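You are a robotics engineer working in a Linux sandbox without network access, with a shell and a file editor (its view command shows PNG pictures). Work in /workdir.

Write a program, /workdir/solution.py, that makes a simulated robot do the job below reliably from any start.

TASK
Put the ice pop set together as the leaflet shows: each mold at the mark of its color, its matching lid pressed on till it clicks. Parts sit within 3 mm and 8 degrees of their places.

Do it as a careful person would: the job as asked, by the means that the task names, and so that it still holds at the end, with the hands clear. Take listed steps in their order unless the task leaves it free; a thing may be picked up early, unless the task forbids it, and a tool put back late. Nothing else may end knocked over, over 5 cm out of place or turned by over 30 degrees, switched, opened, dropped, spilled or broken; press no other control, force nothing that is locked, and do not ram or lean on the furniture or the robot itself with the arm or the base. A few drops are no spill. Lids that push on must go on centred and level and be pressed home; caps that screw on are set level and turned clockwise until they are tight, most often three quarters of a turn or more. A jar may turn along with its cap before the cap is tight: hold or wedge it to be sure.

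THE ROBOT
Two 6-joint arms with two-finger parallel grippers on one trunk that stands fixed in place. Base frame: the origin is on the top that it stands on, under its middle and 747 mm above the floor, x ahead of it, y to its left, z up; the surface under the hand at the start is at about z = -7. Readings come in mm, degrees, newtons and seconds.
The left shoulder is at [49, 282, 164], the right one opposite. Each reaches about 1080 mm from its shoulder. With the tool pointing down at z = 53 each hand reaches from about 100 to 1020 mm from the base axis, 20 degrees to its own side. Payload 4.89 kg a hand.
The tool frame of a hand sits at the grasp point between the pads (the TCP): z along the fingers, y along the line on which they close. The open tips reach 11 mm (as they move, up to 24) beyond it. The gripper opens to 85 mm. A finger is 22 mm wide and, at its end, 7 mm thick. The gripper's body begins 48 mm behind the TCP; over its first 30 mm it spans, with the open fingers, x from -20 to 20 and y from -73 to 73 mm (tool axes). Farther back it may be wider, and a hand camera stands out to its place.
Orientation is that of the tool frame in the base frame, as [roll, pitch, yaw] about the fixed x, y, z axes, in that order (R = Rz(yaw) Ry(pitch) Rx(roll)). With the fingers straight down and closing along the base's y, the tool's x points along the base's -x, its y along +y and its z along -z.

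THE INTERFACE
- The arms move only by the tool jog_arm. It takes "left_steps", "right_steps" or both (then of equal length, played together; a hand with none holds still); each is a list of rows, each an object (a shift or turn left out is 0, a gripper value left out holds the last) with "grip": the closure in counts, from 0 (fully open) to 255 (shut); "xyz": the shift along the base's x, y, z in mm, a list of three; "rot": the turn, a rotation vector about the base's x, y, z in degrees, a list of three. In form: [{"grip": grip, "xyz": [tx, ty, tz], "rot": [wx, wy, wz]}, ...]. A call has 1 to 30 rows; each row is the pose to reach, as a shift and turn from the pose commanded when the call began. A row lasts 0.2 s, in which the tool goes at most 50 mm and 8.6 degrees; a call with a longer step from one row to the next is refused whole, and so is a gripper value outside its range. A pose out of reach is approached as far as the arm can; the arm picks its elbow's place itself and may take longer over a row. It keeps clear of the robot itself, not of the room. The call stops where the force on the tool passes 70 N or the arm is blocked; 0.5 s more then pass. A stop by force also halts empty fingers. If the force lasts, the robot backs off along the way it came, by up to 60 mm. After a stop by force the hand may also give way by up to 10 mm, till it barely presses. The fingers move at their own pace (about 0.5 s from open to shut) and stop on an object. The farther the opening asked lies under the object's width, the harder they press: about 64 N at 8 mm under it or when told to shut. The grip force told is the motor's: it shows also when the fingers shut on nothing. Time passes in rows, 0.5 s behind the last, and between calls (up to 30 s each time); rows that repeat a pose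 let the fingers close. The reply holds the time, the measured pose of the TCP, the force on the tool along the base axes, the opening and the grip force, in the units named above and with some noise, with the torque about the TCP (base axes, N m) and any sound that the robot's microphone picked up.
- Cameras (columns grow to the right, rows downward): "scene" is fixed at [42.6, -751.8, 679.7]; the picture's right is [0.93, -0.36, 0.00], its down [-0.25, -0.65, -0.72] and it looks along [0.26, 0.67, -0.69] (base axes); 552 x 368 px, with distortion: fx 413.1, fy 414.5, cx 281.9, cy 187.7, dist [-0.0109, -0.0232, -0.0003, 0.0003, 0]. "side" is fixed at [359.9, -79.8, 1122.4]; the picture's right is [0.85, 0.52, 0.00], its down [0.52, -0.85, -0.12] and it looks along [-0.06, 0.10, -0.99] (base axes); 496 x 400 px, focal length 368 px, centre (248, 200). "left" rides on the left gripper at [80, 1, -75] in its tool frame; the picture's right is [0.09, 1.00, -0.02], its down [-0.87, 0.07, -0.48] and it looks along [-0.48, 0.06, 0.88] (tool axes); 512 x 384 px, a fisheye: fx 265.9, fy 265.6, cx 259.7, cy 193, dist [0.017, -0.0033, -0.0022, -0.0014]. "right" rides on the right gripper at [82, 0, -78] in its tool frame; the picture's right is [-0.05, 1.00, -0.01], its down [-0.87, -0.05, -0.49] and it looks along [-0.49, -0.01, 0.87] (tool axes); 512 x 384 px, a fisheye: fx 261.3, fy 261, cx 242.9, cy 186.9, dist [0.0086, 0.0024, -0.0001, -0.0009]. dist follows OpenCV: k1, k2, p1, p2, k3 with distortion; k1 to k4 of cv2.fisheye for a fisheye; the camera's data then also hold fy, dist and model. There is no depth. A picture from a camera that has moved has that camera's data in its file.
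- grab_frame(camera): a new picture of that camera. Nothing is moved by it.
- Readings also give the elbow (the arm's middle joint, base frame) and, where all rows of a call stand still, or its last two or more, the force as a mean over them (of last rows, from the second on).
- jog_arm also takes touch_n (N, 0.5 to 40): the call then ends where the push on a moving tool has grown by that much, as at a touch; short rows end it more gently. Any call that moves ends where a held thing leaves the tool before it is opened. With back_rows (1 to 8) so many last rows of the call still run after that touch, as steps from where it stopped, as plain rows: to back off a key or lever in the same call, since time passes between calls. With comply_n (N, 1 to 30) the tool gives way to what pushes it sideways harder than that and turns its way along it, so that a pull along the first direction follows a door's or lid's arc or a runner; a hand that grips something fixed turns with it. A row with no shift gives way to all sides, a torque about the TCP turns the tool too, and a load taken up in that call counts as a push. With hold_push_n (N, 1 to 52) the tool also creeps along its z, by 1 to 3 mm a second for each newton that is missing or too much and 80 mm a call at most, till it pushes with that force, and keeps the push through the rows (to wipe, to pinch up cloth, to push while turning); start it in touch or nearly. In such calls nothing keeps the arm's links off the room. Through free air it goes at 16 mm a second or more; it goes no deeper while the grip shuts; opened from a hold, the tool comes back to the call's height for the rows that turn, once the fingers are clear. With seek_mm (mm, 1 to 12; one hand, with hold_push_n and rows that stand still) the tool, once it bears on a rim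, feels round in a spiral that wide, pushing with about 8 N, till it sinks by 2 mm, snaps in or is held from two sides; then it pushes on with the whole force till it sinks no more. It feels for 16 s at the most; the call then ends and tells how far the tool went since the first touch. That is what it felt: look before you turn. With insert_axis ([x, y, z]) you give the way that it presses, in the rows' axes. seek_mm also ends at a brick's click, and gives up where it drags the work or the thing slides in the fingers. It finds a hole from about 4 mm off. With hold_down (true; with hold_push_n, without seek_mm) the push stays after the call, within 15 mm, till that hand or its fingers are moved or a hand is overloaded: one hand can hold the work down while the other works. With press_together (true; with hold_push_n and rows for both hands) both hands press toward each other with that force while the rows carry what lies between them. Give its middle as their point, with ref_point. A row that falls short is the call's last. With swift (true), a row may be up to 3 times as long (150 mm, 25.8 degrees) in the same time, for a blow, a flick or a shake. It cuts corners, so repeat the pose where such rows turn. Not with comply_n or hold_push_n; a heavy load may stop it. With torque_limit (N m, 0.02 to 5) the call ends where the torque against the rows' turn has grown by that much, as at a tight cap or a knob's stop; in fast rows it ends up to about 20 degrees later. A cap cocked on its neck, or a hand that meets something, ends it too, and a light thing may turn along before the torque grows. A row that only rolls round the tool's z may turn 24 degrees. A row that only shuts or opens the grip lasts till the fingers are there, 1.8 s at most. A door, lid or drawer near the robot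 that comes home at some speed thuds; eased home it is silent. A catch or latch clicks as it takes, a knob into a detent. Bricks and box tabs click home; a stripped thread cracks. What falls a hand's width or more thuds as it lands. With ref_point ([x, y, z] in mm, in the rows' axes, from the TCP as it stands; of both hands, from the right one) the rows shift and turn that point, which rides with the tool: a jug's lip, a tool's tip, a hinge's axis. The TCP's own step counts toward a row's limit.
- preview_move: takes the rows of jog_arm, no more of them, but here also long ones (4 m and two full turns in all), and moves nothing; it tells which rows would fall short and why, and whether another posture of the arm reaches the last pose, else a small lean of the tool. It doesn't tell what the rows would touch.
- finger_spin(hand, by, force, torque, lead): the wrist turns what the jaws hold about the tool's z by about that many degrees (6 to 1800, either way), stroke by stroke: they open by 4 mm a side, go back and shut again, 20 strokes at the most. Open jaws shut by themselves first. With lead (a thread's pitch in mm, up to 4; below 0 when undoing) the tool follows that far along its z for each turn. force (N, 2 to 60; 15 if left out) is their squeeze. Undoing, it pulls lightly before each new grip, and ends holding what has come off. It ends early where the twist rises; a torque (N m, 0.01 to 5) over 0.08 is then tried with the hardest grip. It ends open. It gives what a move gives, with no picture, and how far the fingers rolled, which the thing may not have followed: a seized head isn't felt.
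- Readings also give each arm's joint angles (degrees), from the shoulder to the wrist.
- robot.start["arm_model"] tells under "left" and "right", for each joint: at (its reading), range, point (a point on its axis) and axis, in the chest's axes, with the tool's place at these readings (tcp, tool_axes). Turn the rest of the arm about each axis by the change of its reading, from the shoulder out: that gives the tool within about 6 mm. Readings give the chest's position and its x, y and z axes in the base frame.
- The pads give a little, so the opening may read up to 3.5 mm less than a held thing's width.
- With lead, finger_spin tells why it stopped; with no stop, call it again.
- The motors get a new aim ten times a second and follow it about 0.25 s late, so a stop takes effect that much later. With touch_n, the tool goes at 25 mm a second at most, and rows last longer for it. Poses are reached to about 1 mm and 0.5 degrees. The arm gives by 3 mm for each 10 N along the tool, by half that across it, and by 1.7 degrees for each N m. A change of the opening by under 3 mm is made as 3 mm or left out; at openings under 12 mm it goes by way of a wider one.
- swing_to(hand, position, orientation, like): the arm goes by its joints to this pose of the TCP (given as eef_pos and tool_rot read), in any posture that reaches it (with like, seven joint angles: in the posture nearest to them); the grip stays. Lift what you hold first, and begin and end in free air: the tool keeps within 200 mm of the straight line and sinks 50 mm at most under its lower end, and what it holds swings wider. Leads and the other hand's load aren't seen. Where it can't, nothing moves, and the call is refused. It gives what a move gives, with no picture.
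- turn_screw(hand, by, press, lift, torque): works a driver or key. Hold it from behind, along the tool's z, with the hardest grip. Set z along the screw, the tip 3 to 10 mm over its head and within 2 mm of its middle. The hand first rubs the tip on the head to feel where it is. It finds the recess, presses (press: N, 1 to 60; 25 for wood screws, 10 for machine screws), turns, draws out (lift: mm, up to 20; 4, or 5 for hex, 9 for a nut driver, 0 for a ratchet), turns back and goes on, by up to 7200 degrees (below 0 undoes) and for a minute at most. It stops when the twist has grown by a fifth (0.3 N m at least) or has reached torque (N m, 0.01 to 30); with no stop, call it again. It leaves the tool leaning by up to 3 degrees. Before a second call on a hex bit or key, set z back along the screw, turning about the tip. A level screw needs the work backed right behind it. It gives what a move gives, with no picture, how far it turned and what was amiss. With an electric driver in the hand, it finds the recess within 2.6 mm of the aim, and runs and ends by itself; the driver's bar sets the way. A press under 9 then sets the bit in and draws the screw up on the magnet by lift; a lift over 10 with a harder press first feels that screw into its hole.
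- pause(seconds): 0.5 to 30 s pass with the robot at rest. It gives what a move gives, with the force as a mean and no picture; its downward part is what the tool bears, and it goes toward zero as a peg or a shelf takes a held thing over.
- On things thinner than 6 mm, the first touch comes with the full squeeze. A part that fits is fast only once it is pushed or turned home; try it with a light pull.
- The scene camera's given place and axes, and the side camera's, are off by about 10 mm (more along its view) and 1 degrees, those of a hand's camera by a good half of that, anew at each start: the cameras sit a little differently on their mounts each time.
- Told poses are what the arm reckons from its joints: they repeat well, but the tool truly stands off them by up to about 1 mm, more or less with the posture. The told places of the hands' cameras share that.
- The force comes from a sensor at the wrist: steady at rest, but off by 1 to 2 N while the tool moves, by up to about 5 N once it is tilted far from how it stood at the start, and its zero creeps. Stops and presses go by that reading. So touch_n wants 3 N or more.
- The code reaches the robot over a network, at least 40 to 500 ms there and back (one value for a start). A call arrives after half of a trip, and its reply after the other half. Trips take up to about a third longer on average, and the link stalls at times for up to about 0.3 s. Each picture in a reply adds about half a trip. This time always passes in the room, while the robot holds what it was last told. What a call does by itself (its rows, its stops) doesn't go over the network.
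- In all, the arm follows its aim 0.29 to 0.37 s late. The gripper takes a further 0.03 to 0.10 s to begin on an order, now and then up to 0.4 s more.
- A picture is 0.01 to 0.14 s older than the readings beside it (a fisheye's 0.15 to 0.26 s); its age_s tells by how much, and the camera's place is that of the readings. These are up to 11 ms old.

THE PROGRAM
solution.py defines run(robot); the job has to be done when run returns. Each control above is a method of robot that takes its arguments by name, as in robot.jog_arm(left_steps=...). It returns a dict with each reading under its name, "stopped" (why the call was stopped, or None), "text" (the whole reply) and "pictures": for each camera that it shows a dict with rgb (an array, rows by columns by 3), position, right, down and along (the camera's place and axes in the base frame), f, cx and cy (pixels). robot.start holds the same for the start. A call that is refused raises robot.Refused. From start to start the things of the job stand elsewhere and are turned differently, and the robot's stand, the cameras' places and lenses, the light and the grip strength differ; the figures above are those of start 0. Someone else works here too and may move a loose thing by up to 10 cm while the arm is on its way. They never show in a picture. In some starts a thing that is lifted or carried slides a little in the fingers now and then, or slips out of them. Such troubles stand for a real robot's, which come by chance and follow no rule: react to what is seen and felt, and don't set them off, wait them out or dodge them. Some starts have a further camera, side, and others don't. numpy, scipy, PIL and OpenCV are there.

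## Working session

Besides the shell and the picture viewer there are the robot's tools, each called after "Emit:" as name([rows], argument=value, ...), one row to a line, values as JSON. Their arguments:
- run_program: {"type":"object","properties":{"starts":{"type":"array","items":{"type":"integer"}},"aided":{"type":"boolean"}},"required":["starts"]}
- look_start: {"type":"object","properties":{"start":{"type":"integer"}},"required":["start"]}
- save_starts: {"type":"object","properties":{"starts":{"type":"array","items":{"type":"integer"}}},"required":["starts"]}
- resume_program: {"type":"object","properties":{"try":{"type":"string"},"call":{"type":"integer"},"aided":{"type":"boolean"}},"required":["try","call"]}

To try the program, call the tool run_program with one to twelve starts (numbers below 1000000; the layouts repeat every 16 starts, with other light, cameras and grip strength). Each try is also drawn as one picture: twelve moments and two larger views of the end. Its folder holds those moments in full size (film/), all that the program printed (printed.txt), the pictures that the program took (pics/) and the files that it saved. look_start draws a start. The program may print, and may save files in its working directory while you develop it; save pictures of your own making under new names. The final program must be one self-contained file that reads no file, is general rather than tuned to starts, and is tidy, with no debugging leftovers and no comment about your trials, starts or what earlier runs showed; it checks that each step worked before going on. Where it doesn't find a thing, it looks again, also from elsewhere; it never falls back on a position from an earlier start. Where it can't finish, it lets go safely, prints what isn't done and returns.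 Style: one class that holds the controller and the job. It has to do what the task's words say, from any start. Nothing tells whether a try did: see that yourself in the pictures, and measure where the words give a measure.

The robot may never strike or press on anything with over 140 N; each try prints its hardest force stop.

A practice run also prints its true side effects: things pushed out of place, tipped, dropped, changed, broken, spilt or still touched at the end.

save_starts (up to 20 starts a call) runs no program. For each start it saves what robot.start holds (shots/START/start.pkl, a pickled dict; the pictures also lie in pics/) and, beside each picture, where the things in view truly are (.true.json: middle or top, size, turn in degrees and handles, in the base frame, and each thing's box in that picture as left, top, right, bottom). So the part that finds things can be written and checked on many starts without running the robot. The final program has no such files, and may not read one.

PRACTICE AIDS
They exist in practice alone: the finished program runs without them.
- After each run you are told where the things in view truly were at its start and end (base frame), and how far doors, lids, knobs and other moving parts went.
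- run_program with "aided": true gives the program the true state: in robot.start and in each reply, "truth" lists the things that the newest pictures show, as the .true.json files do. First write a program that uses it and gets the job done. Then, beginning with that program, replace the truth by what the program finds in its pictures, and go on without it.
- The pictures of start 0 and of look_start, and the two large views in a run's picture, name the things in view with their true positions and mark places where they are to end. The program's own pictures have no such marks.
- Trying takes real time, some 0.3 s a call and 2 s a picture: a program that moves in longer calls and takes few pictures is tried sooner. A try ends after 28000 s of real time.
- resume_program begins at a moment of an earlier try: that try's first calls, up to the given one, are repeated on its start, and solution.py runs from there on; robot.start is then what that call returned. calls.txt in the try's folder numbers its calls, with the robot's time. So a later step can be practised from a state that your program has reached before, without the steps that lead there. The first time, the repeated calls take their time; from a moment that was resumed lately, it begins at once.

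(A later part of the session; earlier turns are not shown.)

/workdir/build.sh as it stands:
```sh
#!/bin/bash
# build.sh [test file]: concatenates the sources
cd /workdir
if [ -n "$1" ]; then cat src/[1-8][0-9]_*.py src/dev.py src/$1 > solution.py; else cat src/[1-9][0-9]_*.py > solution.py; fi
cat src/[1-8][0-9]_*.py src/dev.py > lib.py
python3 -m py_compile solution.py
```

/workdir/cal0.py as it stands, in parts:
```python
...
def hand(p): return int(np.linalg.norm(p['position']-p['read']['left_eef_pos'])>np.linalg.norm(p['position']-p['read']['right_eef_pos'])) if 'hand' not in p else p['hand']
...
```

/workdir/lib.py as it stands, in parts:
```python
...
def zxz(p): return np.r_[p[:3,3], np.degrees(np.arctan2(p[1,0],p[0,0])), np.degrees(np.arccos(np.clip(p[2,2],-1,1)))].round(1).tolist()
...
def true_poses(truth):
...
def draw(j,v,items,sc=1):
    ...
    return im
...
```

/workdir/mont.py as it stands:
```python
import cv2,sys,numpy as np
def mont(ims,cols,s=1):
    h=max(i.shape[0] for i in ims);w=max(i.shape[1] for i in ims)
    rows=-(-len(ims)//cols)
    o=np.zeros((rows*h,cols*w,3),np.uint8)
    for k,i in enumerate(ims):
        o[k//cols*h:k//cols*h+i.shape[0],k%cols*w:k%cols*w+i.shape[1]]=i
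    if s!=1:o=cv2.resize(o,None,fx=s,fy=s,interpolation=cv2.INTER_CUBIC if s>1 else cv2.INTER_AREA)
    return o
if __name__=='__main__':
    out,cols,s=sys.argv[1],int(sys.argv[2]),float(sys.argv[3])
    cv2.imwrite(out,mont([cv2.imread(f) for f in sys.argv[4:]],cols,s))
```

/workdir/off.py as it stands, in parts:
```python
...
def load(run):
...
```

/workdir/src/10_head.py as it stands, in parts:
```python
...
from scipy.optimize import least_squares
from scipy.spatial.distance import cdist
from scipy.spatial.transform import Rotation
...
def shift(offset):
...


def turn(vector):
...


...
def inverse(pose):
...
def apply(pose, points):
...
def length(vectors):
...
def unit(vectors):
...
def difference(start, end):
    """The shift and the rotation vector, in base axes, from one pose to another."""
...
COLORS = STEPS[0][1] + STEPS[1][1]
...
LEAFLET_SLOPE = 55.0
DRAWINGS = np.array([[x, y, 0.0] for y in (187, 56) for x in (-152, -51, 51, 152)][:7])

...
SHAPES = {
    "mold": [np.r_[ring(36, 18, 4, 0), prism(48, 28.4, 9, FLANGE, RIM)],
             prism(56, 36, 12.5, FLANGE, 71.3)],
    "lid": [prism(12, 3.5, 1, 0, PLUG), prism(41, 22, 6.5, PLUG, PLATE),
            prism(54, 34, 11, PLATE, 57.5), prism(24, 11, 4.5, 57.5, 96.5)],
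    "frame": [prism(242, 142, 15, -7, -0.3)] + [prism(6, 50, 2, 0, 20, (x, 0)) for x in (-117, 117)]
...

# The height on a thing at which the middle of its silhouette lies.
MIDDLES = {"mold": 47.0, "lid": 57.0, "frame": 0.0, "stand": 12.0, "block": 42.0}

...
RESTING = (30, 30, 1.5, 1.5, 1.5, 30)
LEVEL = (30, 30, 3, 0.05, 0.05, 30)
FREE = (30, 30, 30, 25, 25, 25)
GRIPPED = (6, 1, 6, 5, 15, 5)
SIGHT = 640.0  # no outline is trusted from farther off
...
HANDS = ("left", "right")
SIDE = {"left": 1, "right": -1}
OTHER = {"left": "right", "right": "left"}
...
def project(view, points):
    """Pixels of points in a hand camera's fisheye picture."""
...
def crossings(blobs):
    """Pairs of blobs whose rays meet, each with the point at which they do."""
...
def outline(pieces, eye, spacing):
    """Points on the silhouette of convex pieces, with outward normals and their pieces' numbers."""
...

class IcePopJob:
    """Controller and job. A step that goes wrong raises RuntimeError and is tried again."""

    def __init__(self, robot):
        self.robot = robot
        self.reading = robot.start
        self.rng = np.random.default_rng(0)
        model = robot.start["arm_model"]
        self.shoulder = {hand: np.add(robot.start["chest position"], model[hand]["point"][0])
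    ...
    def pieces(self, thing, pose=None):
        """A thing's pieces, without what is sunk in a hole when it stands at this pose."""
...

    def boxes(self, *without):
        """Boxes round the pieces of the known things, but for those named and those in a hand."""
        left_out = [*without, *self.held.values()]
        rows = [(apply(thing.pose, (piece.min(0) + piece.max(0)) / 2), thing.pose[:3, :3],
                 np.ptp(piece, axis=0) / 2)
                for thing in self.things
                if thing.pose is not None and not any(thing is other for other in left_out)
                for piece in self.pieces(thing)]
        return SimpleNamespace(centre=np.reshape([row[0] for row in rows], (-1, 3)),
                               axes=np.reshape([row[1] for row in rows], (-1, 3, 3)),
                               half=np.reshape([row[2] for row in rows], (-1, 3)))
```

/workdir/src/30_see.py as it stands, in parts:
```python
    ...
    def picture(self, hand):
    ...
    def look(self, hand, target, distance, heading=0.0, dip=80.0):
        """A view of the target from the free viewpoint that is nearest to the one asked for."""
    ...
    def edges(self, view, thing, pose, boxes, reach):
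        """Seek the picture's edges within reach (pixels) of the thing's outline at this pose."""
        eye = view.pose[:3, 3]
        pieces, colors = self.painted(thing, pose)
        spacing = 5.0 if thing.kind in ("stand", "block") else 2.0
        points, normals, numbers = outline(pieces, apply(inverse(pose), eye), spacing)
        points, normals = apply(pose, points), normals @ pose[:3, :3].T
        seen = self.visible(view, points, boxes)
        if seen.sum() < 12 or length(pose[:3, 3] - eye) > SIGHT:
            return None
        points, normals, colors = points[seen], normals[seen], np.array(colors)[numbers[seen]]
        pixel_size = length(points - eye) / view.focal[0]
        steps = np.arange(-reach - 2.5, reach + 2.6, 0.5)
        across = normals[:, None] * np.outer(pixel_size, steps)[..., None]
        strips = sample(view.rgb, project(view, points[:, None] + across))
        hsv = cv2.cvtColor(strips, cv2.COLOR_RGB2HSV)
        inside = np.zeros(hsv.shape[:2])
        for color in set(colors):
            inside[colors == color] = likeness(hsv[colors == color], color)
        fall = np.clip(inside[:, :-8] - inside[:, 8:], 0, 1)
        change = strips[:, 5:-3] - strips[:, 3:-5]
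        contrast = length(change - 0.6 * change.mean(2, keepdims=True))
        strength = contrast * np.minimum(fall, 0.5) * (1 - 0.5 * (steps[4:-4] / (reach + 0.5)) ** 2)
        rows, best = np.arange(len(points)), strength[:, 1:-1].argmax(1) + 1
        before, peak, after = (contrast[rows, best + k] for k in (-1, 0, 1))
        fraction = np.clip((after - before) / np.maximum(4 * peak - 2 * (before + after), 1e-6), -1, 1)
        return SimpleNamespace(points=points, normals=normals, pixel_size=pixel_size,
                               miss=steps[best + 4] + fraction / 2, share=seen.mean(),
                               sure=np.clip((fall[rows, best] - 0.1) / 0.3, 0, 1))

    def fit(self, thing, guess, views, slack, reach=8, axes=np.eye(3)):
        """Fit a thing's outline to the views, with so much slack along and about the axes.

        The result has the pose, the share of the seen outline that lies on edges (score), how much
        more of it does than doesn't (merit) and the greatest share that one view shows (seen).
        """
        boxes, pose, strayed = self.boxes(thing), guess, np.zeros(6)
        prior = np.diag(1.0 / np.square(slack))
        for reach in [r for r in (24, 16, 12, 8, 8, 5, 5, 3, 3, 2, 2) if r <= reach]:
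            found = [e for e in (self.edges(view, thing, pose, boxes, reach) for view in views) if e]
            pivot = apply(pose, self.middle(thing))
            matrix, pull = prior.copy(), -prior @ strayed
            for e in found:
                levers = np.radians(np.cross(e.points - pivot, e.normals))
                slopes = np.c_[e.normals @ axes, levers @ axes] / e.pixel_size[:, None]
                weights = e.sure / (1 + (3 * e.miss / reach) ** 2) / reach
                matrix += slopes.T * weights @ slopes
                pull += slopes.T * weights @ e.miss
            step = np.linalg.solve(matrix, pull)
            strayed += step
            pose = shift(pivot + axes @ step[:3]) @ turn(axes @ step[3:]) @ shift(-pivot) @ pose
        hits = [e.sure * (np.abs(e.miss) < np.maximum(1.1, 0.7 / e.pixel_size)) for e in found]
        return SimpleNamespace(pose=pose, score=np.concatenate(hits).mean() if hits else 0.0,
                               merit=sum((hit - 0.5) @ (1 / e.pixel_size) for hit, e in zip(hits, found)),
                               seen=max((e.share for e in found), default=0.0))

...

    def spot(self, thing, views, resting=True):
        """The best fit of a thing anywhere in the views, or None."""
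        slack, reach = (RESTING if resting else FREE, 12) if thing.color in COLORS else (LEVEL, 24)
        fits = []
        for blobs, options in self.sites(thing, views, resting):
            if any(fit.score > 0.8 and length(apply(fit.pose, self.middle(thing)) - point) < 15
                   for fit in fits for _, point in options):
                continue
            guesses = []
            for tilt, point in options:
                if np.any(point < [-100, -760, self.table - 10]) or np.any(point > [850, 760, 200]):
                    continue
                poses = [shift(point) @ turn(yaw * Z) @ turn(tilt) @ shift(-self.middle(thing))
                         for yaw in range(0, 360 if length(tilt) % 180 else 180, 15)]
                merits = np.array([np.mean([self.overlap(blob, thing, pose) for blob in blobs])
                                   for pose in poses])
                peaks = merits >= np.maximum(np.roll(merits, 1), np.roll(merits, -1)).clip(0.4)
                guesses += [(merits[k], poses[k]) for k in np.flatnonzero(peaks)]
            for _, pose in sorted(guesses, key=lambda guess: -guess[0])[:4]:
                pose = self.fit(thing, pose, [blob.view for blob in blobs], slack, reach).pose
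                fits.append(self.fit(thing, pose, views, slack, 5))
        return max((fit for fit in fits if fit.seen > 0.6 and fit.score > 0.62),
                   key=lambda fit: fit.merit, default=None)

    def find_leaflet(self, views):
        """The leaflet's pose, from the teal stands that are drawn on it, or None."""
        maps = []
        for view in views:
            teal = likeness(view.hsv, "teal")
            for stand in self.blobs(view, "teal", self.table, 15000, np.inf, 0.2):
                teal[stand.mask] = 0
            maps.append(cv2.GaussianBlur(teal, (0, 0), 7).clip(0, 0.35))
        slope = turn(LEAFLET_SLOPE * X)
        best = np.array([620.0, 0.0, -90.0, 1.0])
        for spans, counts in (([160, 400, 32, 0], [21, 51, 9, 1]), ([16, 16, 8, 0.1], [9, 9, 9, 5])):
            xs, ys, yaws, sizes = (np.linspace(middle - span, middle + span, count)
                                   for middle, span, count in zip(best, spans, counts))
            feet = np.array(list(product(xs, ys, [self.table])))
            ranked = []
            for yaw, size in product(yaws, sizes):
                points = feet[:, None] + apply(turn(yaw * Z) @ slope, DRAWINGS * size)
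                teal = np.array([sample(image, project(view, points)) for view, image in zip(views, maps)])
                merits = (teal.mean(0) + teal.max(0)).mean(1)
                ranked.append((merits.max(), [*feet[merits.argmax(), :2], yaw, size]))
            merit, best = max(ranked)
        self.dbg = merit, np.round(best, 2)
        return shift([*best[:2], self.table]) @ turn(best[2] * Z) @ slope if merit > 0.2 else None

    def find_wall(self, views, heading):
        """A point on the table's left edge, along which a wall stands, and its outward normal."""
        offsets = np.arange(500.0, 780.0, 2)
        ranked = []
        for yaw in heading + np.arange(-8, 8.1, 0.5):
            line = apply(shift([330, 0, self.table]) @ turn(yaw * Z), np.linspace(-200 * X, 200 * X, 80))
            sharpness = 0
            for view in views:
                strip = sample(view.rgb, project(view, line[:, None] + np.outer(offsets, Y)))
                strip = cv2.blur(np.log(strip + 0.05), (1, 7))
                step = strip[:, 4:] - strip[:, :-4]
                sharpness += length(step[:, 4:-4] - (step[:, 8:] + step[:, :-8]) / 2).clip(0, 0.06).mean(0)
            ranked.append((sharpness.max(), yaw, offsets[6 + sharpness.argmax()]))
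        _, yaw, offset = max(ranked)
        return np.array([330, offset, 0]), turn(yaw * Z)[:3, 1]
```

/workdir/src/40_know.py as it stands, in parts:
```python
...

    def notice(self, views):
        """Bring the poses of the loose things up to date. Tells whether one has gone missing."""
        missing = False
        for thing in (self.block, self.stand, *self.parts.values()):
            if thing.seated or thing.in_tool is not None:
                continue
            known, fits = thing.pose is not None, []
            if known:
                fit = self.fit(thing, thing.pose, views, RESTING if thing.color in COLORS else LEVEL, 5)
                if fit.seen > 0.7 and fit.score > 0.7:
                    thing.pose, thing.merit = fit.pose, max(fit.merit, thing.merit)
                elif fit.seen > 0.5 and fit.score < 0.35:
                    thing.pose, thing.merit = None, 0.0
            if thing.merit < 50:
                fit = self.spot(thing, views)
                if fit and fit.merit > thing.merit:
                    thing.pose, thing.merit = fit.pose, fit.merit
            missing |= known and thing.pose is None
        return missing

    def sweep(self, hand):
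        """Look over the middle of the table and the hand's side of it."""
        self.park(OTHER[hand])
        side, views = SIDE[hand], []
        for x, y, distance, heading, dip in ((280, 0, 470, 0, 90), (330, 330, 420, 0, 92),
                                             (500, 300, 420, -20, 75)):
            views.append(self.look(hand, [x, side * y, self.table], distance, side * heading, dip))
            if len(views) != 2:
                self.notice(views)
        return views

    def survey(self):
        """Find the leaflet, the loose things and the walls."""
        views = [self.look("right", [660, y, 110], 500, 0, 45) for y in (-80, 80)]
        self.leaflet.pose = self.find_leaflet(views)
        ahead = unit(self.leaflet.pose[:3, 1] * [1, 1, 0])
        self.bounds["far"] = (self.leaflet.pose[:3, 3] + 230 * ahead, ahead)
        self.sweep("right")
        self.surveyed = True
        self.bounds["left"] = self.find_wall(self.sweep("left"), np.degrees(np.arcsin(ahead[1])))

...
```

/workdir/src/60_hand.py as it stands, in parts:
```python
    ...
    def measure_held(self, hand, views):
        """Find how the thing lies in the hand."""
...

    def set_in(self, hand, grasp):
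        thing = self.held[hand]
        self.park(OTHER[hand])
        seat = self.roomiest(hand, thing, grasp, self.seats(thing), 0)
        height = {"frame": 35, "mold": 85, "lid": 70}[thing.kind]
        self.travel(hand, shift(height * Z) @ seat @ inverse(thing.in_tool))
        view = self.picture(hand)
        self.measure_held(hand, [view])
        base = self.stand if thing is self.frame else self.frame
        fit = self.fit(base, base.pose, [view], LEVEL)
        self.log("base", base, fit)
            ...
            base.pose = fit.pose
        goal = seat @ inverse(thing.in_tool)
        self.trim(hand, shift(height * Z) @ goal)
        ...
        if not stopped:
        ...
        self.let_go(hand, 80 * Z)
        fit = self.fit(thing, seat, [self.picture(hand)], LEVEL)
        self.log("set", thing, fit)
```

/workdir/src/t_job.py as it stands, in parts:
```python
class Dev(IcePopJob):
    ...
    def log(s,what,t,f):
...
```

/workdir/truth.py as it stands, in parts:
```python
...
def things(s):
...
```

```bash
cd /workdir && python3 - <<'E'
s=open('src/30_see.py').read()
i=s.index('    def find_leaflet('); k=s.index('    def find_wall(')
s=s[:i]+'''    def find_leaflet(self, views):
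        """The pose of the leaflet's page, from the two bold stands that are drawn on it; or None."""
        blobs = [blob for view in views for level in (0.15, 0.5)
                 for blob in self.blobs(view, "teal", self.table + 100, 150, 6000, level)]
        points = [point for _, point in crossings(blobs) if point[0] > 450]
        span, best = DRAWINGS[0] - DRAWINGS[1], (30, None)
        for upper, lower in product(points, repeat=2):
            seen = upper - lower
            size = length(seen) / length(span)
            heading = turn(np.degrees(np.arctan2(seen[1], seen[0]) - np.arctan2(span[1], span[0])) * Z)
            feet = [upper, lower] - apply(heading, DRAWINGS * size)
            miss = np.abs(feet[:, 2] - self.table).sum()
            if 0.85 < size < 1.15 and heading[0, 1] > 0.85 and miss < best[0]:
                best = (miss, shift([*feet[0, :2], self.table]) @ heading @ turn(LEAFLET_SLOPE * X))
        return best[1]

'''+s[k:]
open('src/30_see.py','w').write(s)
s=open('src/10_head.py').read()
i=s.index('DRAWINGS = '); k=s.index('\n',i)
s=s[:i]+'DRAWINGS = np.array([[-150.0, 92, 160], [50, 29, 45]])  # of the leaflet\'s first and last step'+s[k:]
open('src/10_head.py','w').write(s)
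s=open('src/40_know.py').read()
s=s.replace('''        views = [self.look("right", [660, y, 110], 500, 0, 45) for y in (-80, 80)]
        self.leaflet.pose = self.find_leaflet(views)
''','''        views = []
        for y, distance in ((-80, 480), (80, 480), (0, 380), (180, 400), (-160, 400)):
            views.append(self.look("right", [660, y, 110], distance, 0, 45))
            self.leaflet.pose = self.find_leaflet(views)
            if self.leaflet.pose is not None:
                break
        else:
            raise RuntimeError("the leaflet isn't found")
''')
open('src/40_know.py','w').write(s)
E
./build.sh t_job.py; cat > b.py <<'E'
from off import *
for r,sl in[('009_start3',slice(-2,None))]+[('008_start%d'%k,slice(-8,-6)) for k in(7,9,13,14)]:
    j,vs,s=load(r); vs=vs[sl]
    t=[t for t in truth.things(s) if 'leaflet' in t['name']][0]
    q=[q for k,q in true_poses(truth.things(s)) if k=='leaflet'][0]@shift([0,-t['size'][1]/2,-t['size'][2]/2])
    print(zxz(q),zxz(j.find_leaflet(vs)))
E
python3 b.py
```

```text
Traceback (most recent call last):
  File "/workdir/b.py", line 6, in <module>
    print(zxz(q),zxz(j.find_leaflet(vs)))
                 ~~~^^^^^^^^^^^^^^^^^^^^
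  File "/workdir/lib.py", line 1132, in zxz
    def zxz(p): return np.r_[p[:3,3], np.degrees(np.arctan2(p[1,0],p[0,0])), np.degrees(np.arccos(np.clip(p[2,2],-1,1)))].round(1).tolist()
                             ~^^^^^^
TypeError: 'NoneType' object is not subscriptable
```

Emit:
run_program(starts=[3], aided=true)

```text
start 3: the program ran to its end; ended at 342 s after 185 calls; force stops 0; side effects: none; picture: runs/010_start3/film.png
truly, at the start (base frame, mm): ice pop stand middle [253.0, -18.0, 31.0], turned -176.0 degrees; mold frame middle [486.0, -1.0, 16.0], turned -110.0 degrees; ice pop mold middle [473.0, 391.0, 11.0], turned -131.0 degrees; ice pop mold middle [352.0, 412.0, 11.0], turned -113.0 degrees; ice pop mold middle [487.0, 292.0, 11.0], turned -85.0 degrees; ice pop mold middle [342.0, 233.0, 11.0], turned -80.0 degrees; ice pop mold middle [495.0, 197.0, 11.0], turned -88.0 degrees; ice pop mold middle [316.0, 325.0, 11.0], turned -84.0 degrees; stick lid middle [350.0, -436.0, 15.0], turned -101.0 degrees; stick lid middle [574.0, -310.0, 15.0], turned 127.0 degrees; stick lid middle [224.0, -188.0, 15.0], turned -89.0 degrees; stick lid middle [124.0, -179.0, 15.0], turned 123.0 degrees; stick lid middle [381.0, -353.0, 51.0], turned 95.0 degrees; stick lid middle [432.0, -196.0, 15.0], turned 92.0 degrees; drying block middle [320.0, -317.0, 24.0], turned -85.0 degrees; ice pop set leaflet middle [699.0, -39.0, 121.0], turned -101.0 degrees
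truly, at the end (base frame, mm): ice pop stand middle [253.0, -18.0, 31.0], turned -176.0 degrees; mold frame middle [253.0, -18.0, 72.0], turned -176.0 degrees; ice pop mold middle [473.0, 391.0, 11.0], turned -131.0 degrees; ice pop mold middle [352.0, 412.0, 11.0], turned -113.0 degrees; ice pop mold middle [487.0, 292.0, 11.0], turned -85.0 degrees; ice pop mold middle [342.0, 233.0, 11.0], turned -80.0 degrees; ice pop mold middle [495.0, 197.0, 11.0], turned -88.0 degrees; ice pop mold middle [190.0, -53.0, 48.0], turned -176.0 degrees; stick lid middle [350.0, -436.0, 15.0], turned -101.0 degrees; stick lid middle [574.0, -310.0, 15.0], turned 127.0 degrees; stick lid middle [224.0, -188.0, 15.0], turned -89.0 degrees; stick lid middle [124.0, -179.0, 15.0], turned 123.0 degrees; stick lid middle [381.0, -353.0, 51.0], turned 95.0 degrees; stick lid middle [432.0, -196.0, 15.0], turned 92.0 degrees; drying block middle [320.0, -317.0, 24.0], turned -85.0 degrees
err [-0.5  0.9 -0.2] [0.2 0.  0.3]
  110 held white frame score 1.00 seen 0.85 [-0.  -0.1 -0.1] [-0.1  0.   0.1] err [-0.4  0.7 -0.7] [ 0.1 -0.1  0.2]
  110 base teal stand score 0.34 seen 0.75 [0.  0.7 0. ] [-0.   0.   0.5] err [-0.4  0.6  1.3] [0.  0.  0.8]
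  down stopped in row 11 (right hand): the force on the tool changed by as much as was asked; the commanded pose now lies on the row's line, as far along as the tool got [-0.07  0.17 -1.99] [-0.1, -0.6, 0.9]
  119 set white frame score 1.00 seen 0.75 [ 0.1  0.3 -2.1] [ 0.  -0.   0.1] err [-0.3  0.2 -0.8] [0.  0.  0.3]
purple mold
  132 pre purple mold score 0.99 seen 1.00 [-0.1  0.1 -0.3] [-0.2 -1.1  0.1] err [-0.6  0.1 -0.4] [ 0.1 -0.4 -0.1]
  grip 39.7 42.5 54.4 [-0.5, -0.9, 1.6]
  141 held purple mold score 0.96 seen 0.82 [-1.  -0.1  1.3] [ 0.6 -4.1  0.7] err [-2.6  0.3  0. ] [ 0.8 -4.5  0.4]
  148 held purple mold score 0.70 seen 0.83 [-0.2  2.8  5. ] [0.3 0.6 1. ] err [-0.6  1.4  2.8] [-4.9  0.4  1.8]
  grip 26.5 26.6 57.8 [0.6, -0.3, 0.9]
  160 held purple mold score 0.84 seen 0.89 [-1.  -1.  -3.4] [ 2.9  0.8 -0.3] err [-0.6  0.3  0.8] [-0.8  1.   0.3]
  164 held purple mold score 0.53 seen 0.73 [ 0.6  0.1 -0.8] [-0.  -1.6 -0.4] err [ 0.5  0.3 -1. ] [ 0.9 -1.6 -0.1]
  164 base white frame score 0.70 seen 1.00 [-0.6  0.4 -1.4] [-0.   0.   0.3] err [-1.   0.3 -0.2] [0.  0.  0.5]
  down stopped in row 11 (left hand): the force on the tool changed by as much as was asked; the commanded pose now lies on the row's line, as far along as the tool got [0.41 0.06 1.1 ] [0.0, 0.0, 1.2]
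  178 set purple mold score 0.95 seen 1.00 [ 1.1 -0.6 -0. ] [0.  0.  0.4] err [ 0.4 -0.2 -0.4] [0.  0.  0.9]
blue mold
Traceback (most recent call last):
  File "solution.py", line 1177, in run
    j.inspect(t,'left' if t.pose[1,3]>0 else 'right'); h,g,way=j.choose(t)
                                                               ~~~~~~~~^^^
  File "solution.py", line 1019, in choose
    ranked = self.ranked_grasps(thing, HANDS)
  File "solution.py", line 953, in ranked_grasps
    grasps = [] if thing is self.frame else list(self.side_grasps(thing))
                                            ~~~~^^^^^^^^^^^^^^^^^^^^^^^^^
  File "solution.py", line 932, in side_grasps
    side, close, ahead, place = (thing.pose @ tool)[2]
                                 ~~~~~~~~~~~^~~~~~
ValueError: matmul: Input operand 0 does not have enough dimensions (has 0, gufunc core with signature (n?,k),(k,m?)->(n?,m?) requires 1)
cpu 18.109911363
```

```bash
cd /workdir && head -6 runs/010_start3/printed.txt; cat >> off.py <<'E'
from mont import mont
def show(run,calls,cols=3,s=1,out='v/a.png',crop=None):
    j,vs,_=load(run); ims=[]
    for c in calls:
        v=vs[c] if c<0 else min(vs,key=lambda v:abs(v.call-c))
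        ts=[SimpleNamespace(**t) for t in v.things]; j.leaflet=ts[3]
        im=draw(j,v,[(j.pieces(t),t.pose,(255,0,255)) for t in ts if t.pose is not None],s)
        if crop: im=im[crop[1]*s:crop[3]*s,crop[0]*s:crop[2]*s].copy()
        cv2.putText(im,'%d %s'%(v.call,v.hand),(3,14),0,.5,(0,255,255)); ims.append(im)
    cv2.imwrite(out,mont(ims,cols))
def at(run,call):
    j,vs,_=load(run); k=int(np.argmin([abs(v.call-call) for v in vs])); v=vs[k]
    for t,d in zip(j.things,v.things): vars(t).update(d)
    j.held={h:n and [t for t in j.things if t.name==n][0] for h,n in v.held.items()}
    return j,vs[:k+1]
if __name__=='__main__':
    import sys; show(sys.argv[1],[int(a) for a in sys.argv[2:]])
E
python3 off.py 010_start3 141 146 148 164 -2 -1
```

```text
white frame
  98 pre white frame score 1.00 seen 0.76 [ 0.   0.1 -0.4] [ 0. -0.  0.] err [-0.2  0.8 -0.4] [ 0.  -0.   0.2]
  grip 32.1 31.8 57.8 [-0.3, -0.4, 0.6]
  107 held white frame score 1.00 seen 0.85 [0.1 0.2 0.2] [ 0.5  0.2 -0.3] err [-0.5  0.9 -0.2] [0.2 0.  0.3]
  110 held white frame score 1.00 seen 0.85 [-0.  -0.1 -0.1] [-0.1  0.   0.1] err [-0.4  0.7 -0.7] [ 0.1 -0.1  0.2]
  110 base teal stand score 0.34 seen 0.75 [0.  0.7 0. ] [-0.   0.   0.5] err [-0.4  0.6  1.3] [0.  0.  0.8]
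```

View /workdir/v/a.png

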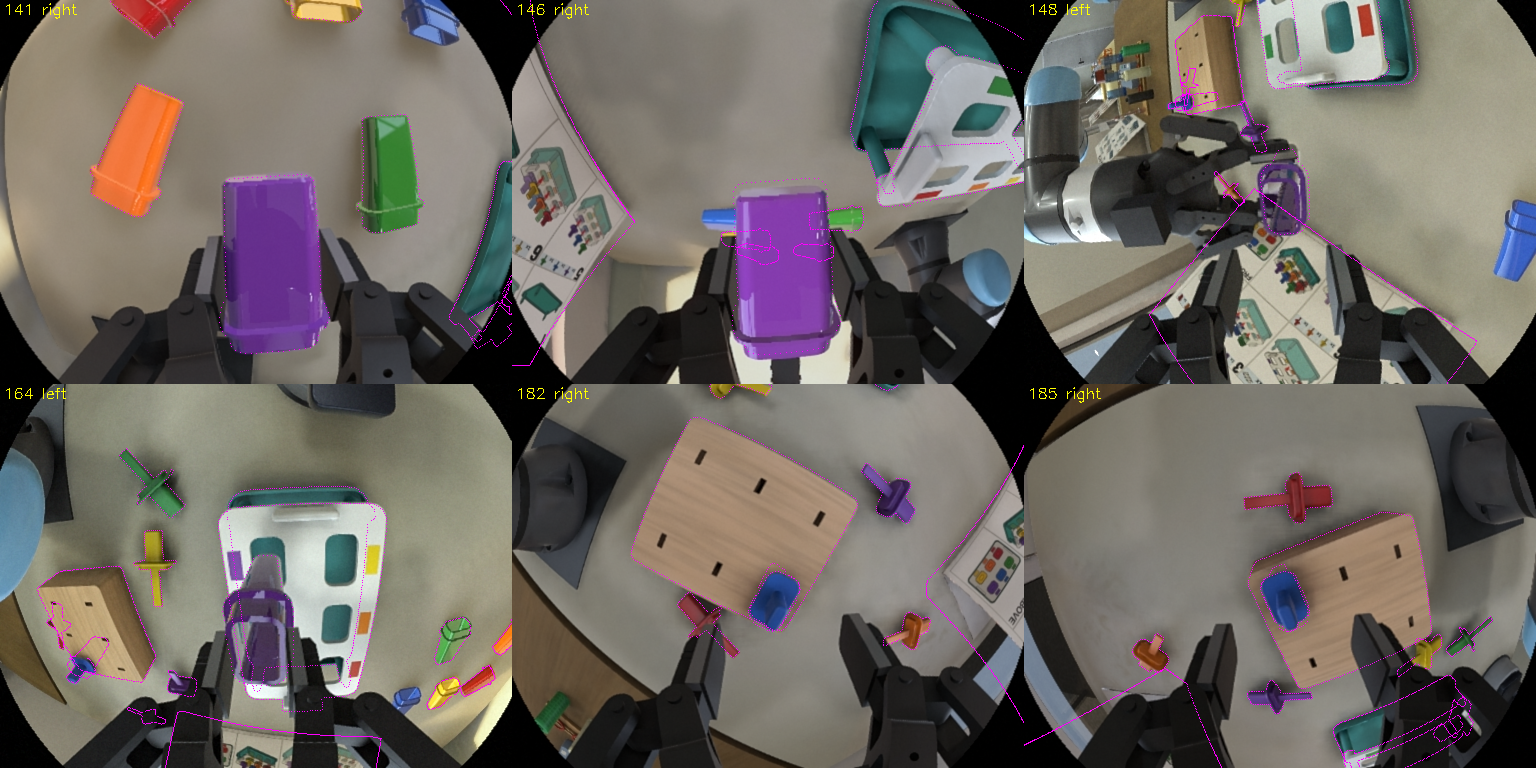

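```bash
cd /workdir && python3 - <<'E'
s=open('src/30_see.py').read()
s=s.replace("pixel_size = length(points - eye) / view.focal[0]","pixel_size = np.maximum(length(points - eye) / view.focal[0], 0.7)")
s=s.replace("weights = e.sure / (1 + (3 * e.miss / reach) ** 2) / reach","weights = 0.3 * e.sure / (1 + (3 * e.miss / reach) ** 2) / reach")
s=s.replace("(np.abs(e.miss) < np.maximum(1.1, 0.7 / e.pixel_size))","(np.abs(e.miss) < 1.2)")
s=s.replace('''    def spot(self, thing, views, resting=True):
        """The best fit of a thing anywhere in the views, or None."""''','''    def spot(self, thing, views, taken, resting):
        """The good fits of a thing anywhere in the views, but for at the places taken."""''')
s=s.replace('''            if any(fit.score > 0.8 and length(apply(fit.pose, self.middle(thing)) - point) < 15
                   for fit in fits for _, point in options):
''','''            explained = taken + [fit.middle for fit in fits if fit.score > 0.85]
            if any(length(place - point) < 15 for place in explained for _, point in options):
''')
s=s.replace('''        return max((fit for fit in fits if fit.seen > 0.6 and fit.score > 0.62),
                   key=lambda fit: fit.merit, default=None)''','''        return [fit for fit in fits if fit.seen > 0.6 and fit.score > 0.62]''')
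s=s.replace('''        return SimpleNamespace(pose=pose, score=np.concatenate(hits).mean() if hits else 0.0,
''','''        return SimpleNamespace(pose=pose, middle=apply(pose, self.middle(thing)),
                               score=np.concatenate(hits).mean() if hits else 0.0,
''')
open('src/30_see.py','w').write(s)
s=open('src/10_head.py').read()
s=s.replace("LEVEL = (30, 30, 3, 0.05, 0.05, 30)","LEVEL = (30, 30, 1, 0.05, 0.05, 30)").replace("GRIPPED = (6, 1, 6, 5, 15, 5)","GRIPPED = (4, 0.7, 4, 2, 5, 2)")
open('src/10_head.py','w').write(s)
s=open('src/40_know.py').read()
i=s.index('    def notice('); k=s.index('    def sweep(')
s=s[:i]+'''    def notice(self, views):
        """Bring the poses of the loose things up to date."""
        for color in ("wood", "teal", *COLORS):
            things = [thing for thing in self.things
                      if thing.color == color and not thing.seated and thing.in_tool is None]
            claims, taken, doubtful = [], [], []
            for thing in things:
                sure = False
                if thing.pose is not None:
                    fit = self.fit(thing, thing.pose, views, RESTING if color in COLORS else LEVEL, 5)
                    if fit.seen > 0.7 and fit.score > 0.7 and fit.merit > thing.merit / 2:
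                        claims.append((max(fit.merit, thing.merit), thing, fit.pose))
                    elif fit.seen < 0.5 or fit.score > 0.35:
                        claims.append((thing.merit, thing, thing.pose))
                    sure = fit.seen > 0.7 and fit.score > 0.85
                if sure:
                    taken.append(fit.middle)
                if not sure or fit.merit < 50:
                    doubtful.append(thing)
            claims += [(fit.merit, thing, fit.pose) for thing in doubtful
                       for fit in self.spot(thing, views, taken, resting=True)]
            taken = []
            for thing in things:
                thing.pose, thing.merit = None, 0.0
            for merit, thing, pose in sorted(claims, key=lambda claim: -claim[0]):
                middle = apply(pose, self.middle(thing))
                if thing.pose is None and all(length((middle - place)[:2]) > 25 for place in taken):
                    thing.pose, thing.merit = pose, merit
                    taken.append(middle)

'''+s[k:]
open('src/40_know.py','w').write(s)
E
./build.sh t_job.py; cat >> off.py <<'E'
def terr(j,t,pose,v):
    c=[q@turn(a*Z)@shift(j.middle(t)) for k,q in true_poses(v.truth) if k==t.kind for a in(0,180)]
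    e=min((difference(q,pose@shift(j.middle(t))) for q in c),key=lambda d:length(d[0])+length(d[1]))
    return '%s %s'%((e[0]@pose[:3,:3]).round(1),(e[1]@pose[:3,:3]).round(1))
E
cat > b.py <<'E'
from off import *
true_poses(truth.things(3))
for c,n in((141,1),(148,2),(160,2),(164,1)):
    j,vs=at('010_start3',c); h=[h for h in HANDS if j.held[h]][0]; t=j.held[h]
    tool=[v for v in vs if v.hand==h][-1].tool
    if c==148: t.pose=tool@it
    f=j.fit(t,t.pose,vs[-n:],GRIPPED,12,tool[:3,:3]); it=inverse(tool)@f.pose
    print(c,'before',terr(j,t,t.pose,vs[-1]),'after',terr(j,t,f.pose,vs[-1]),f.score)
j,vs,s=load('009_start3')
for v in vs[-2:]: print([(b.pixel.round(),b.size) for l in(.15,.5) for b in j.blobs(v,'teal',100,150,6000,l)])
E
python3 b.py
```

```text
141 before [-0.5 -1.4  1.4] [ 0.4 -0.3 -0.1] after [-0.5 -0.3  2.6] [ 4.   0.4 -0.1] 0.9705882352941176
148 before [ 0.5 -0.7 -2.5] [4.6 0.7 0.6] after [0.5 0.8 0.8] [3.3 0.6 0.6] 0.7577639751552795
160 before [-0.3  2.   3.9] [3.7 0.3 0.6] after [0.6 1.6 1.1] [ 3.8 -0.4  0.4] 0.7842449242728097
164 before [ 0.1 -0.2 -0.1] [-0.9  0.1  0.2] after [-0.  -0.3 -0.6] [-0.6  0.6  0.1] 0.5128942526049084
[(array([270., 179.]), np.int32(52)), (array([343., 236.]), np.int32(333)), (array([331., 267.]), np.int32(21)), (array([342., 236.]), np.int32(321))]
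[(array([192., 184.]), np.int32(73)), (array([269., 245.]), np.int32(423)), (array([251., 277.]), np.int32(27)), (array([195., 186.]), np.int32(45)), (array([269., 245.]), np.int32(412)), (array([251., 277.]), np.int32(19))]
```

```bash
cd /workdir && sed -i '/cv2.MORPH_OPEN/d' src/30_see.py && ./build.sh t_job.py; cat > b.py <<'E'
from off import *
true_poses(truth.things(3))
ims=[]
for c in (132,141,158):
    j,vs=at('010_start3',c); t=j.parts['mold','purple']; v=vs[-1]
    q=min([q for k,q in true_poses(v.truth) if k=='mold'],key=lambda q:length(q[:3,3]-t.pose[:3,3]))
    f=j.fit(t,q,[v],(2,2,2,.3,.3,.3),8); print(terr(j,t,f.pose,v),f.score)
    im=draw(j,v,[(j.pieces(t),f.pose,(0,255,0))]+[([p],f.pose,(0,255,255)) for p in j.pieces(t)[1:]],3); x,y=project(v,f.middle).astype(int)*3
    ims.append(im[max(y-330,0):y+300,x-230:x+230])
cv2.imwrite('v/a.png',mont(ims,3))
for r,sl in[('009_start3',slice(-2,None))]+[('008_start%d'%k,slice(-8,-6)) for k in(7,9,13,14)]:
    j,vs,s=load(r); vs=vs[sl]
    t=[t for t in truth.things(s) if 'leaflet' in t['name']][0]
    q=[q for k,q in true_poses(truth.things(s)) if k=='leaflet'][0]@shift([0,-t['size'][1]/2,-t['size'][2]/2])
    print(zxz(q),zxz(j.find_leaflet(vs)))
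E
python3 b.py
```

```text
[-0.1 -0.3  0.4] [ 0. -0.  0.] 0.992
[-0.4 -1.1  1.5] [ 0. -0. -0.] 0.7722772277227723
[ 0.6 -0.7  1. ] [ 0.  -0.1  0. ] 0.9819819819819819
[610.7, -21.8, -2.5, -101.0, 0.0] [610.4, -21.7, -2.1, -100.9, 55.0]
[593.1, -31.7, -9.5, -92.0, 0.0] [593.0, -31.0, -9.1, -92.5, 55.0]
[540.1, -9.2, -4.0, -103.0, 0.0] [539.6, -9.6, -3.9, -102.9, 55.0]
[604.2, -48.3, -3.5, -94.0, 0.0] [605.0, -48.2, -3.1, -94.0, 55.0]
[597.9, -89.0, -1.5, -95.0, 0.0] [598.3, -88.0, -1.2, -95.5, 55.0]
```

View /workdir/v/a.png

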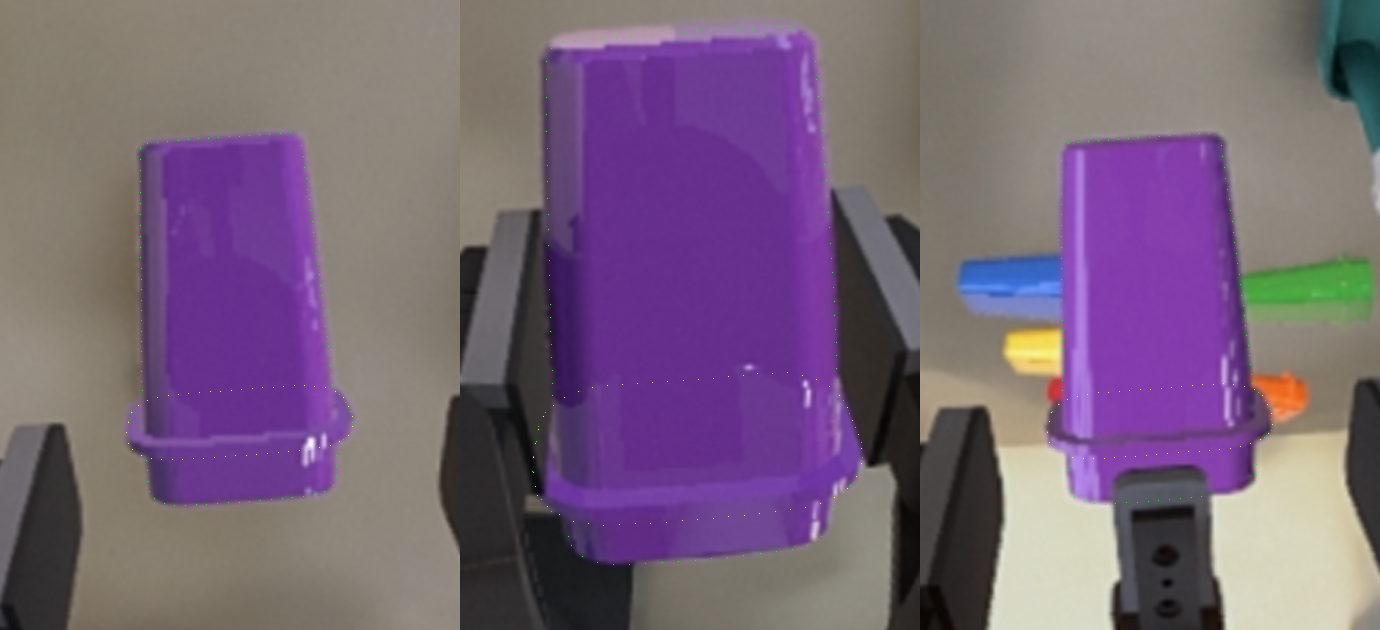

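```bash
cd /workdir && python3 - <<'E'
s=open('src/10_head.py').read()
s=s.replace("from scipy.spatial.distance","from scipy.spatial import ConvexHull\nfrom scipy.spatial.distance")
s=s.replace('''
# The height on a thing at which''','''MOLD_FACES = ConvexHull(SHAPES["mold"][0]).equations

# The height on a thing at which''')
s=s.replace('''class IcePopJob:''','''def glancing(faces, eye, points):
    """Which rays meet a convex body at so flat an angle that its gloss hides its color."""
    slopes = unit(points - eye) @ faces[:, :3].T
    depths = np.where(slopes < 0, (faces[:, :3] @ eye + faces[:, 3]) / (np.abs(slopes) + 1e-9), -np.inf)
    return slopes[np.arange(len(points)), depths.argmax(1)] > -0.33


class IcePopJob:''')
open('src/10_head.py','w').write(s)
s=open('src/30_see.py').read()
s=s.replace('''        points, normals, numbers = outline(pieces, apply(inverse(pose), eye), spacing)
        points, normals = apply(pose, points), normals @ pose[:3, :3].T
        seen = self.visible(view, points, boxes)
''','''        local_eye = apply(inverse(pose), eye)
        points, normals, numbers = outline(pieces, local_eye, spacing)
        pale = (thing.kind == "mold") & (numbers == 0)
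        pale[pale] = glancing(MOLD_FACES, local_eye / self.scale, (points - normals)[pale] / self.scale)
        points, normals = apply(pose, points), normals @ pose[:3, :3].T
        visible = self.visible(view, points, boxes)
        seen = visible & ~pale
''')
s=s.replace("share=seen.mean()","share=visible.mean()")
open('src/30_see.py','w').write(s)
s=open('src/60_hand.py').read()
i=s.index("        view = self.picture(hand)\n        self.measure_held(hand, [view])"); k=s.index("        goal = seat @ inverse")
s=s[:i]+'''        seat = self.sight_seat(hand, seat)
'''+s[k:]
s=s.replace('''    def set_in(self''','''    def sight_seat(self, hand, seat):
        """Measure a held thing and its seat with both cameras, whose views the marks tie together."""
        thing, helper = self.held[hand], OTHER[hand]
        ahead = seat[:3, 1] * -np.sign(seat[:3, 1] @ [0.8, SIDE[helper], 0])
        views = [self.picture(hand), self.look(helper, apply(thing.pose, self.middle(thing)), 290,
                                               np.degrees(np.arctan2(ahead[1], ahead[0])), 40)]
        own, other = (self.fit(self.frame, self.frame.pose, [view], RESTING) for view in views)
        self.log("own", self.frame, own); self.log("other", self.frame, other)
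        if min(own.score, other.score) < 0.6:
            raise RuntimeError("the frame isn't where it was")
        centre = apply(inverse(self.frame.pose), seat[:3, 3]) * [1, 1, 0]
        views[1].pose = shift(apply(own.pose, centre) - apply(other.pose, centre)) @ views[1].pose
        self.measure_held(hand, views)
        base = self.stand if thing is self.frame else self.frame
        fit = self.fit(base, base.pose, views[1:] if thing is self.frame else views, LEVEL)
        self.log("base", base, fit)
        seat, base.pose = fit.pose @ inverse(base.pose) @ seat, fit.pose
        return seat

    def set_in(self''')
s=s.replace('''        fit = self.fit(thing, seat, [self.picture(hand)], LEVEL)''','''        fit = self.fit(thing, seat, [self.picture(hand), self.picture(OTHER[hand])], FREE, 5)''')
open('src/60_hand.py','w').write(s)
s=open('src/10_head.py').read()
s=s.replace('''    def boxes(self, *without):
        """Boxes round the pieces of the known things, but for those named and those in a hand."""
        left_out = [*without, *self.held.values()]''','''    def boxes(self, *without, held=False):
        """Boxes round the pieces of the known things, but for those named."""
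        left_out = [*without, *([] if held else self.held.values())]''')
open('src/10_head.py','w').write(s)
s=open('src/30_see.py').read()
s=s.replace("boxes, pose, strayed = self.boxes(thing), guess","boxes, pose, strayed = self.boxes(thing, held=True), guess")
open('src/30_see.py','w').write(s)
E
./build.sh t_job.py; cat > b.py <<'E'
from off import *
true_poses(truth.things(3))
for c,n in((141,1),(148,2),(160,2),(164,1)):
    j,vs=at('010_start3',c); h=[h for h in HANDS if j.held[h]][0]; t=j.held[h]
    tool=[v for v in vs if v.hand==h][-1].tool
    if c==148: t.pose=tool@it
    f=j.fit(t,t.pose,vs[-n:],GRIPPED,12,tool[:3,:3]); it=inverse(tool)@f.pose
    print(c,'before',terr(j,t,t.pose,vs[-1]),'after',terr(j,t,f.pose,vs[-1]),f.score)
E
python3 b.py
```

```text
141 before [-0.5 -1.4  1.4] [ 0.4 -0.3 -0.1] after [-0.6 -0.1  0.9] [ 1.9  0.  -0.2] 1.0
148 before [ 0.3 -0.4 -4.3] [2.5 0.3 0.5] after [ 0.3  0.  -1.1] [ 0.3 -0.2  0.8] 0.9763619891471332
160 before [-0.3  2.   3.9] [3.7 0.3 0.6] after [0.5 1.6 0.3] [ 3.8 -0.5  0.4] 0.9815038381599066
164 before [ 0.1 -0.2 -0.1] [-0.9  0.1  0.2] after [-0.  -0.3 -0.6] [-0.6  0.5  0.1] 0.9329935721676759
```

Emit:
run_program(starts=[3], aided=true)

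```text
start 3: the program ran to its end; ended at 589 s after 311 calls; force stops 0; side effects: none; picture: runs/011_start3/film.png
truly, at the start (base frame, mm): ice pop stand middle [253.0, -18.0, 31.0], turned -176.0 degrees; mold frame middle [486.0, -1.0, 16.0], turned -110.0 degrees; ice pop mold middle [473.0, 391.0, 11.0], turned -131.0 degrees; ice pop mold middle [352.0, 412.0, 11.0], turned -113.0 degrees; ice pop mold middle [487.0, 292.0, 11.0], turned -85.0 degrees; ice pop mold middle [342.0, 233.0, 11.0], turned -80.0 degrees; ice pop mold middle [495.0, 197.0, 11.0], turned -88.0 degrees; ice pop mold middle [316.0, 325.0, 11.0], turned -84.0 degrees; stick lid middle [350.0, -436.0, 15.0], turned -101.0 degrees; stick lid middle [574.0, -310.0, 15.0], turned 127.0 degrees; stick lid middle [224.0, -188.0, 15.0], turned -89.0 degrees; stick lid middle [124.0, -179.0, 15.0], turned 123.0 degrees; stick lid middle [381.0, -353.0, 51.0], turned 95.0 degrees; stick lid middle [432.0, -196.0, 15.0], turned 92.0 degrees; drying block middle [320.0, -317.0, 24.0], turned -85.0 degrees; ice pop set leaflet middle [699.0, -39.0, 121.0], turned -101.0 degrees
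truly, at the end (base frame, mm): ice pop stand middle [253.0, -19.0, 31.0], turned -176.0 degrees; mold frame middle [253.0, -20.0, 72.0], turned -176.0 degrees; ice pop mold middle [473.0, 391.0, 11.0], turned -131.0 degrees; ice pop mold middle [352.0, 412.0, 11.0], turned -113.0 degrees; ice pop mold middle [487.0, 292.0, 11.0], turned -85.0 degrees; ice pop mold middle [342.0, 233.0, 11.0], turned -80.0 degrees; ice pop mold middle [256.0, -50.0, 48.0], turned 4.0 degrees; ice pop mold middle [190.0, -55.0, 48.0], turned -176.0 degrees; stick lid middle [350.0, -436.0, 15.0], turned -101.0 degrees; stick lid middle [574.0, -310.0, 15.0], turned 127.0 degrees; stick lid middle [224.0, -188.0, 15.0], turned -89.0 degrees; stick lid middle [124.0, -179.0, 15.0], turned 123.0 degrees; stick lid middle [381.0, -353.0, 51.0], turned 95.0 degrees; stick lid middle [190.0, -55.0, 83.0], turned 4.0 degrees; drying block middle [320.0, -317.0, 24.0], turned -85.0 degrees
] [ 0.1 -0.1  0.2]
  298 other white frame score 0.98 seen 0.85 [-0.  -0.2 -0.1] [-0.1 -0.1  0.1] err [-0.1  0.8 -0.1] [-0.1 -0.1  0.5]
  298 held purple lid score 0.92 seen 0.64 [ 0.3  0.  -0.4] [-0.2 -0.1  0. ] err [-0.8 -0.   0.4] [-0.2 -0.2  0.5]
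  298 base white frame score 0.99 seen 0.85 [-0.5 -0.5  0. ] [-0.  -0.  -0.1] err [-0.6  0.5 -0. ] [-0.  -0.   0.3]
  down stopped in row 10 (left hand): the force on the tool changed by as much as was asked; the commanded pose now lies on the row's line, as far along as the tool got [ 0.13 -0.1   2.44] [1.1, -0.7, 0.9]
time: 584.5
left_eef_pos: [190.0, -54.9, 117.9]
left_tool_rot: [179.7, -0.1, -175.9]
left_wrist_force: [-3.7, 8.0, 52.9]
left_mean force: [-2.97, 6.58, 43.43]
left_moment: [0.35, 0.41, 0.0]
left_width: 11.1
left_grasp_force: 48.6
left_joint angles: [58.9, 7.3, 0.0, 117.7, 124.8, 90.0, 63.0]
left_elbow: [82.1, 370.0, 585.9]
right_eef_pos: [198.4, -173.1, 303.6]
right_tool_rot: [-180.0, 20.9, -85.7]
right_wrist_force: [0.5, 0.0, 0.4]
right_mean force: [0.49, -0.01, 0.47]
right_moment: [0.02, 0.14, 0.04]
right_width: 24.8
right_grasp_force: 0.1
right_joint angles: [9.6, -47.7, 0.0, 126.5, 80.9, 69.1, -84.3]
right_elbow: [-251.0, -466.0, 450.0]
left joints allow a turn about the tool's z of: [230.0, -110.0]
chest position: [0.0, 0.0, 164.0]
chest axes: [[1.0, 0.0, 0.0003], [0.0, 1.0, -0.0001], [-0.0003, 0.0001, 1.0]]
heard: snap ['stopped', 'text', 'time', 'left_eef_pos', 'left_tool_rot', 'left_wrist_force', 'left_mean force', 'left_moment', 'left_width', 'left_grasp_force', 'left_joint angles', 'left_elbow', 'right_eef_pos', 'right_tool_rot', 'right_wrist_force', 'right_mean force', 'right_moment', 'right_width', 'right_grasp_force', 'right_joint angles', 'right_elbow', "left joints allow a turn about the tool's z of", 'chest position', 'chest axes', 'heard', 'truth', 'pictures']
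  pressed [ 0.33 -0.7   1.04]
Traceback (most recent call last):
  File "solution.py", line 1214, in run
    j.set_in(h,g)
    ~~~~~~~~^^^^^
  File "solution.py", line 1158, in set_in
    self.let_go(hand, 80 * Z)
    ~~~~~~~~~~~^^^^^^^^^^^^^^
  File "solution.py", line 1083, in let_go
    self.arrive(hand, [shift(way_out) @ self.tool(hand)], step=20)
    ~~~~~~~~~~~^^^^^^^^^^^^^^^^^^^^^^^^^^^^^^^^^^^^^^^^^^^^^^^^^^^
  File "solution.py", line 514, in arrive
    raise RuntimeError(f"the {hand} hand fell short: {stopped or 'no room for the arm'}")
RuntimeError: the left hand fell short: no room for the arm
cpu 32.09458512
```

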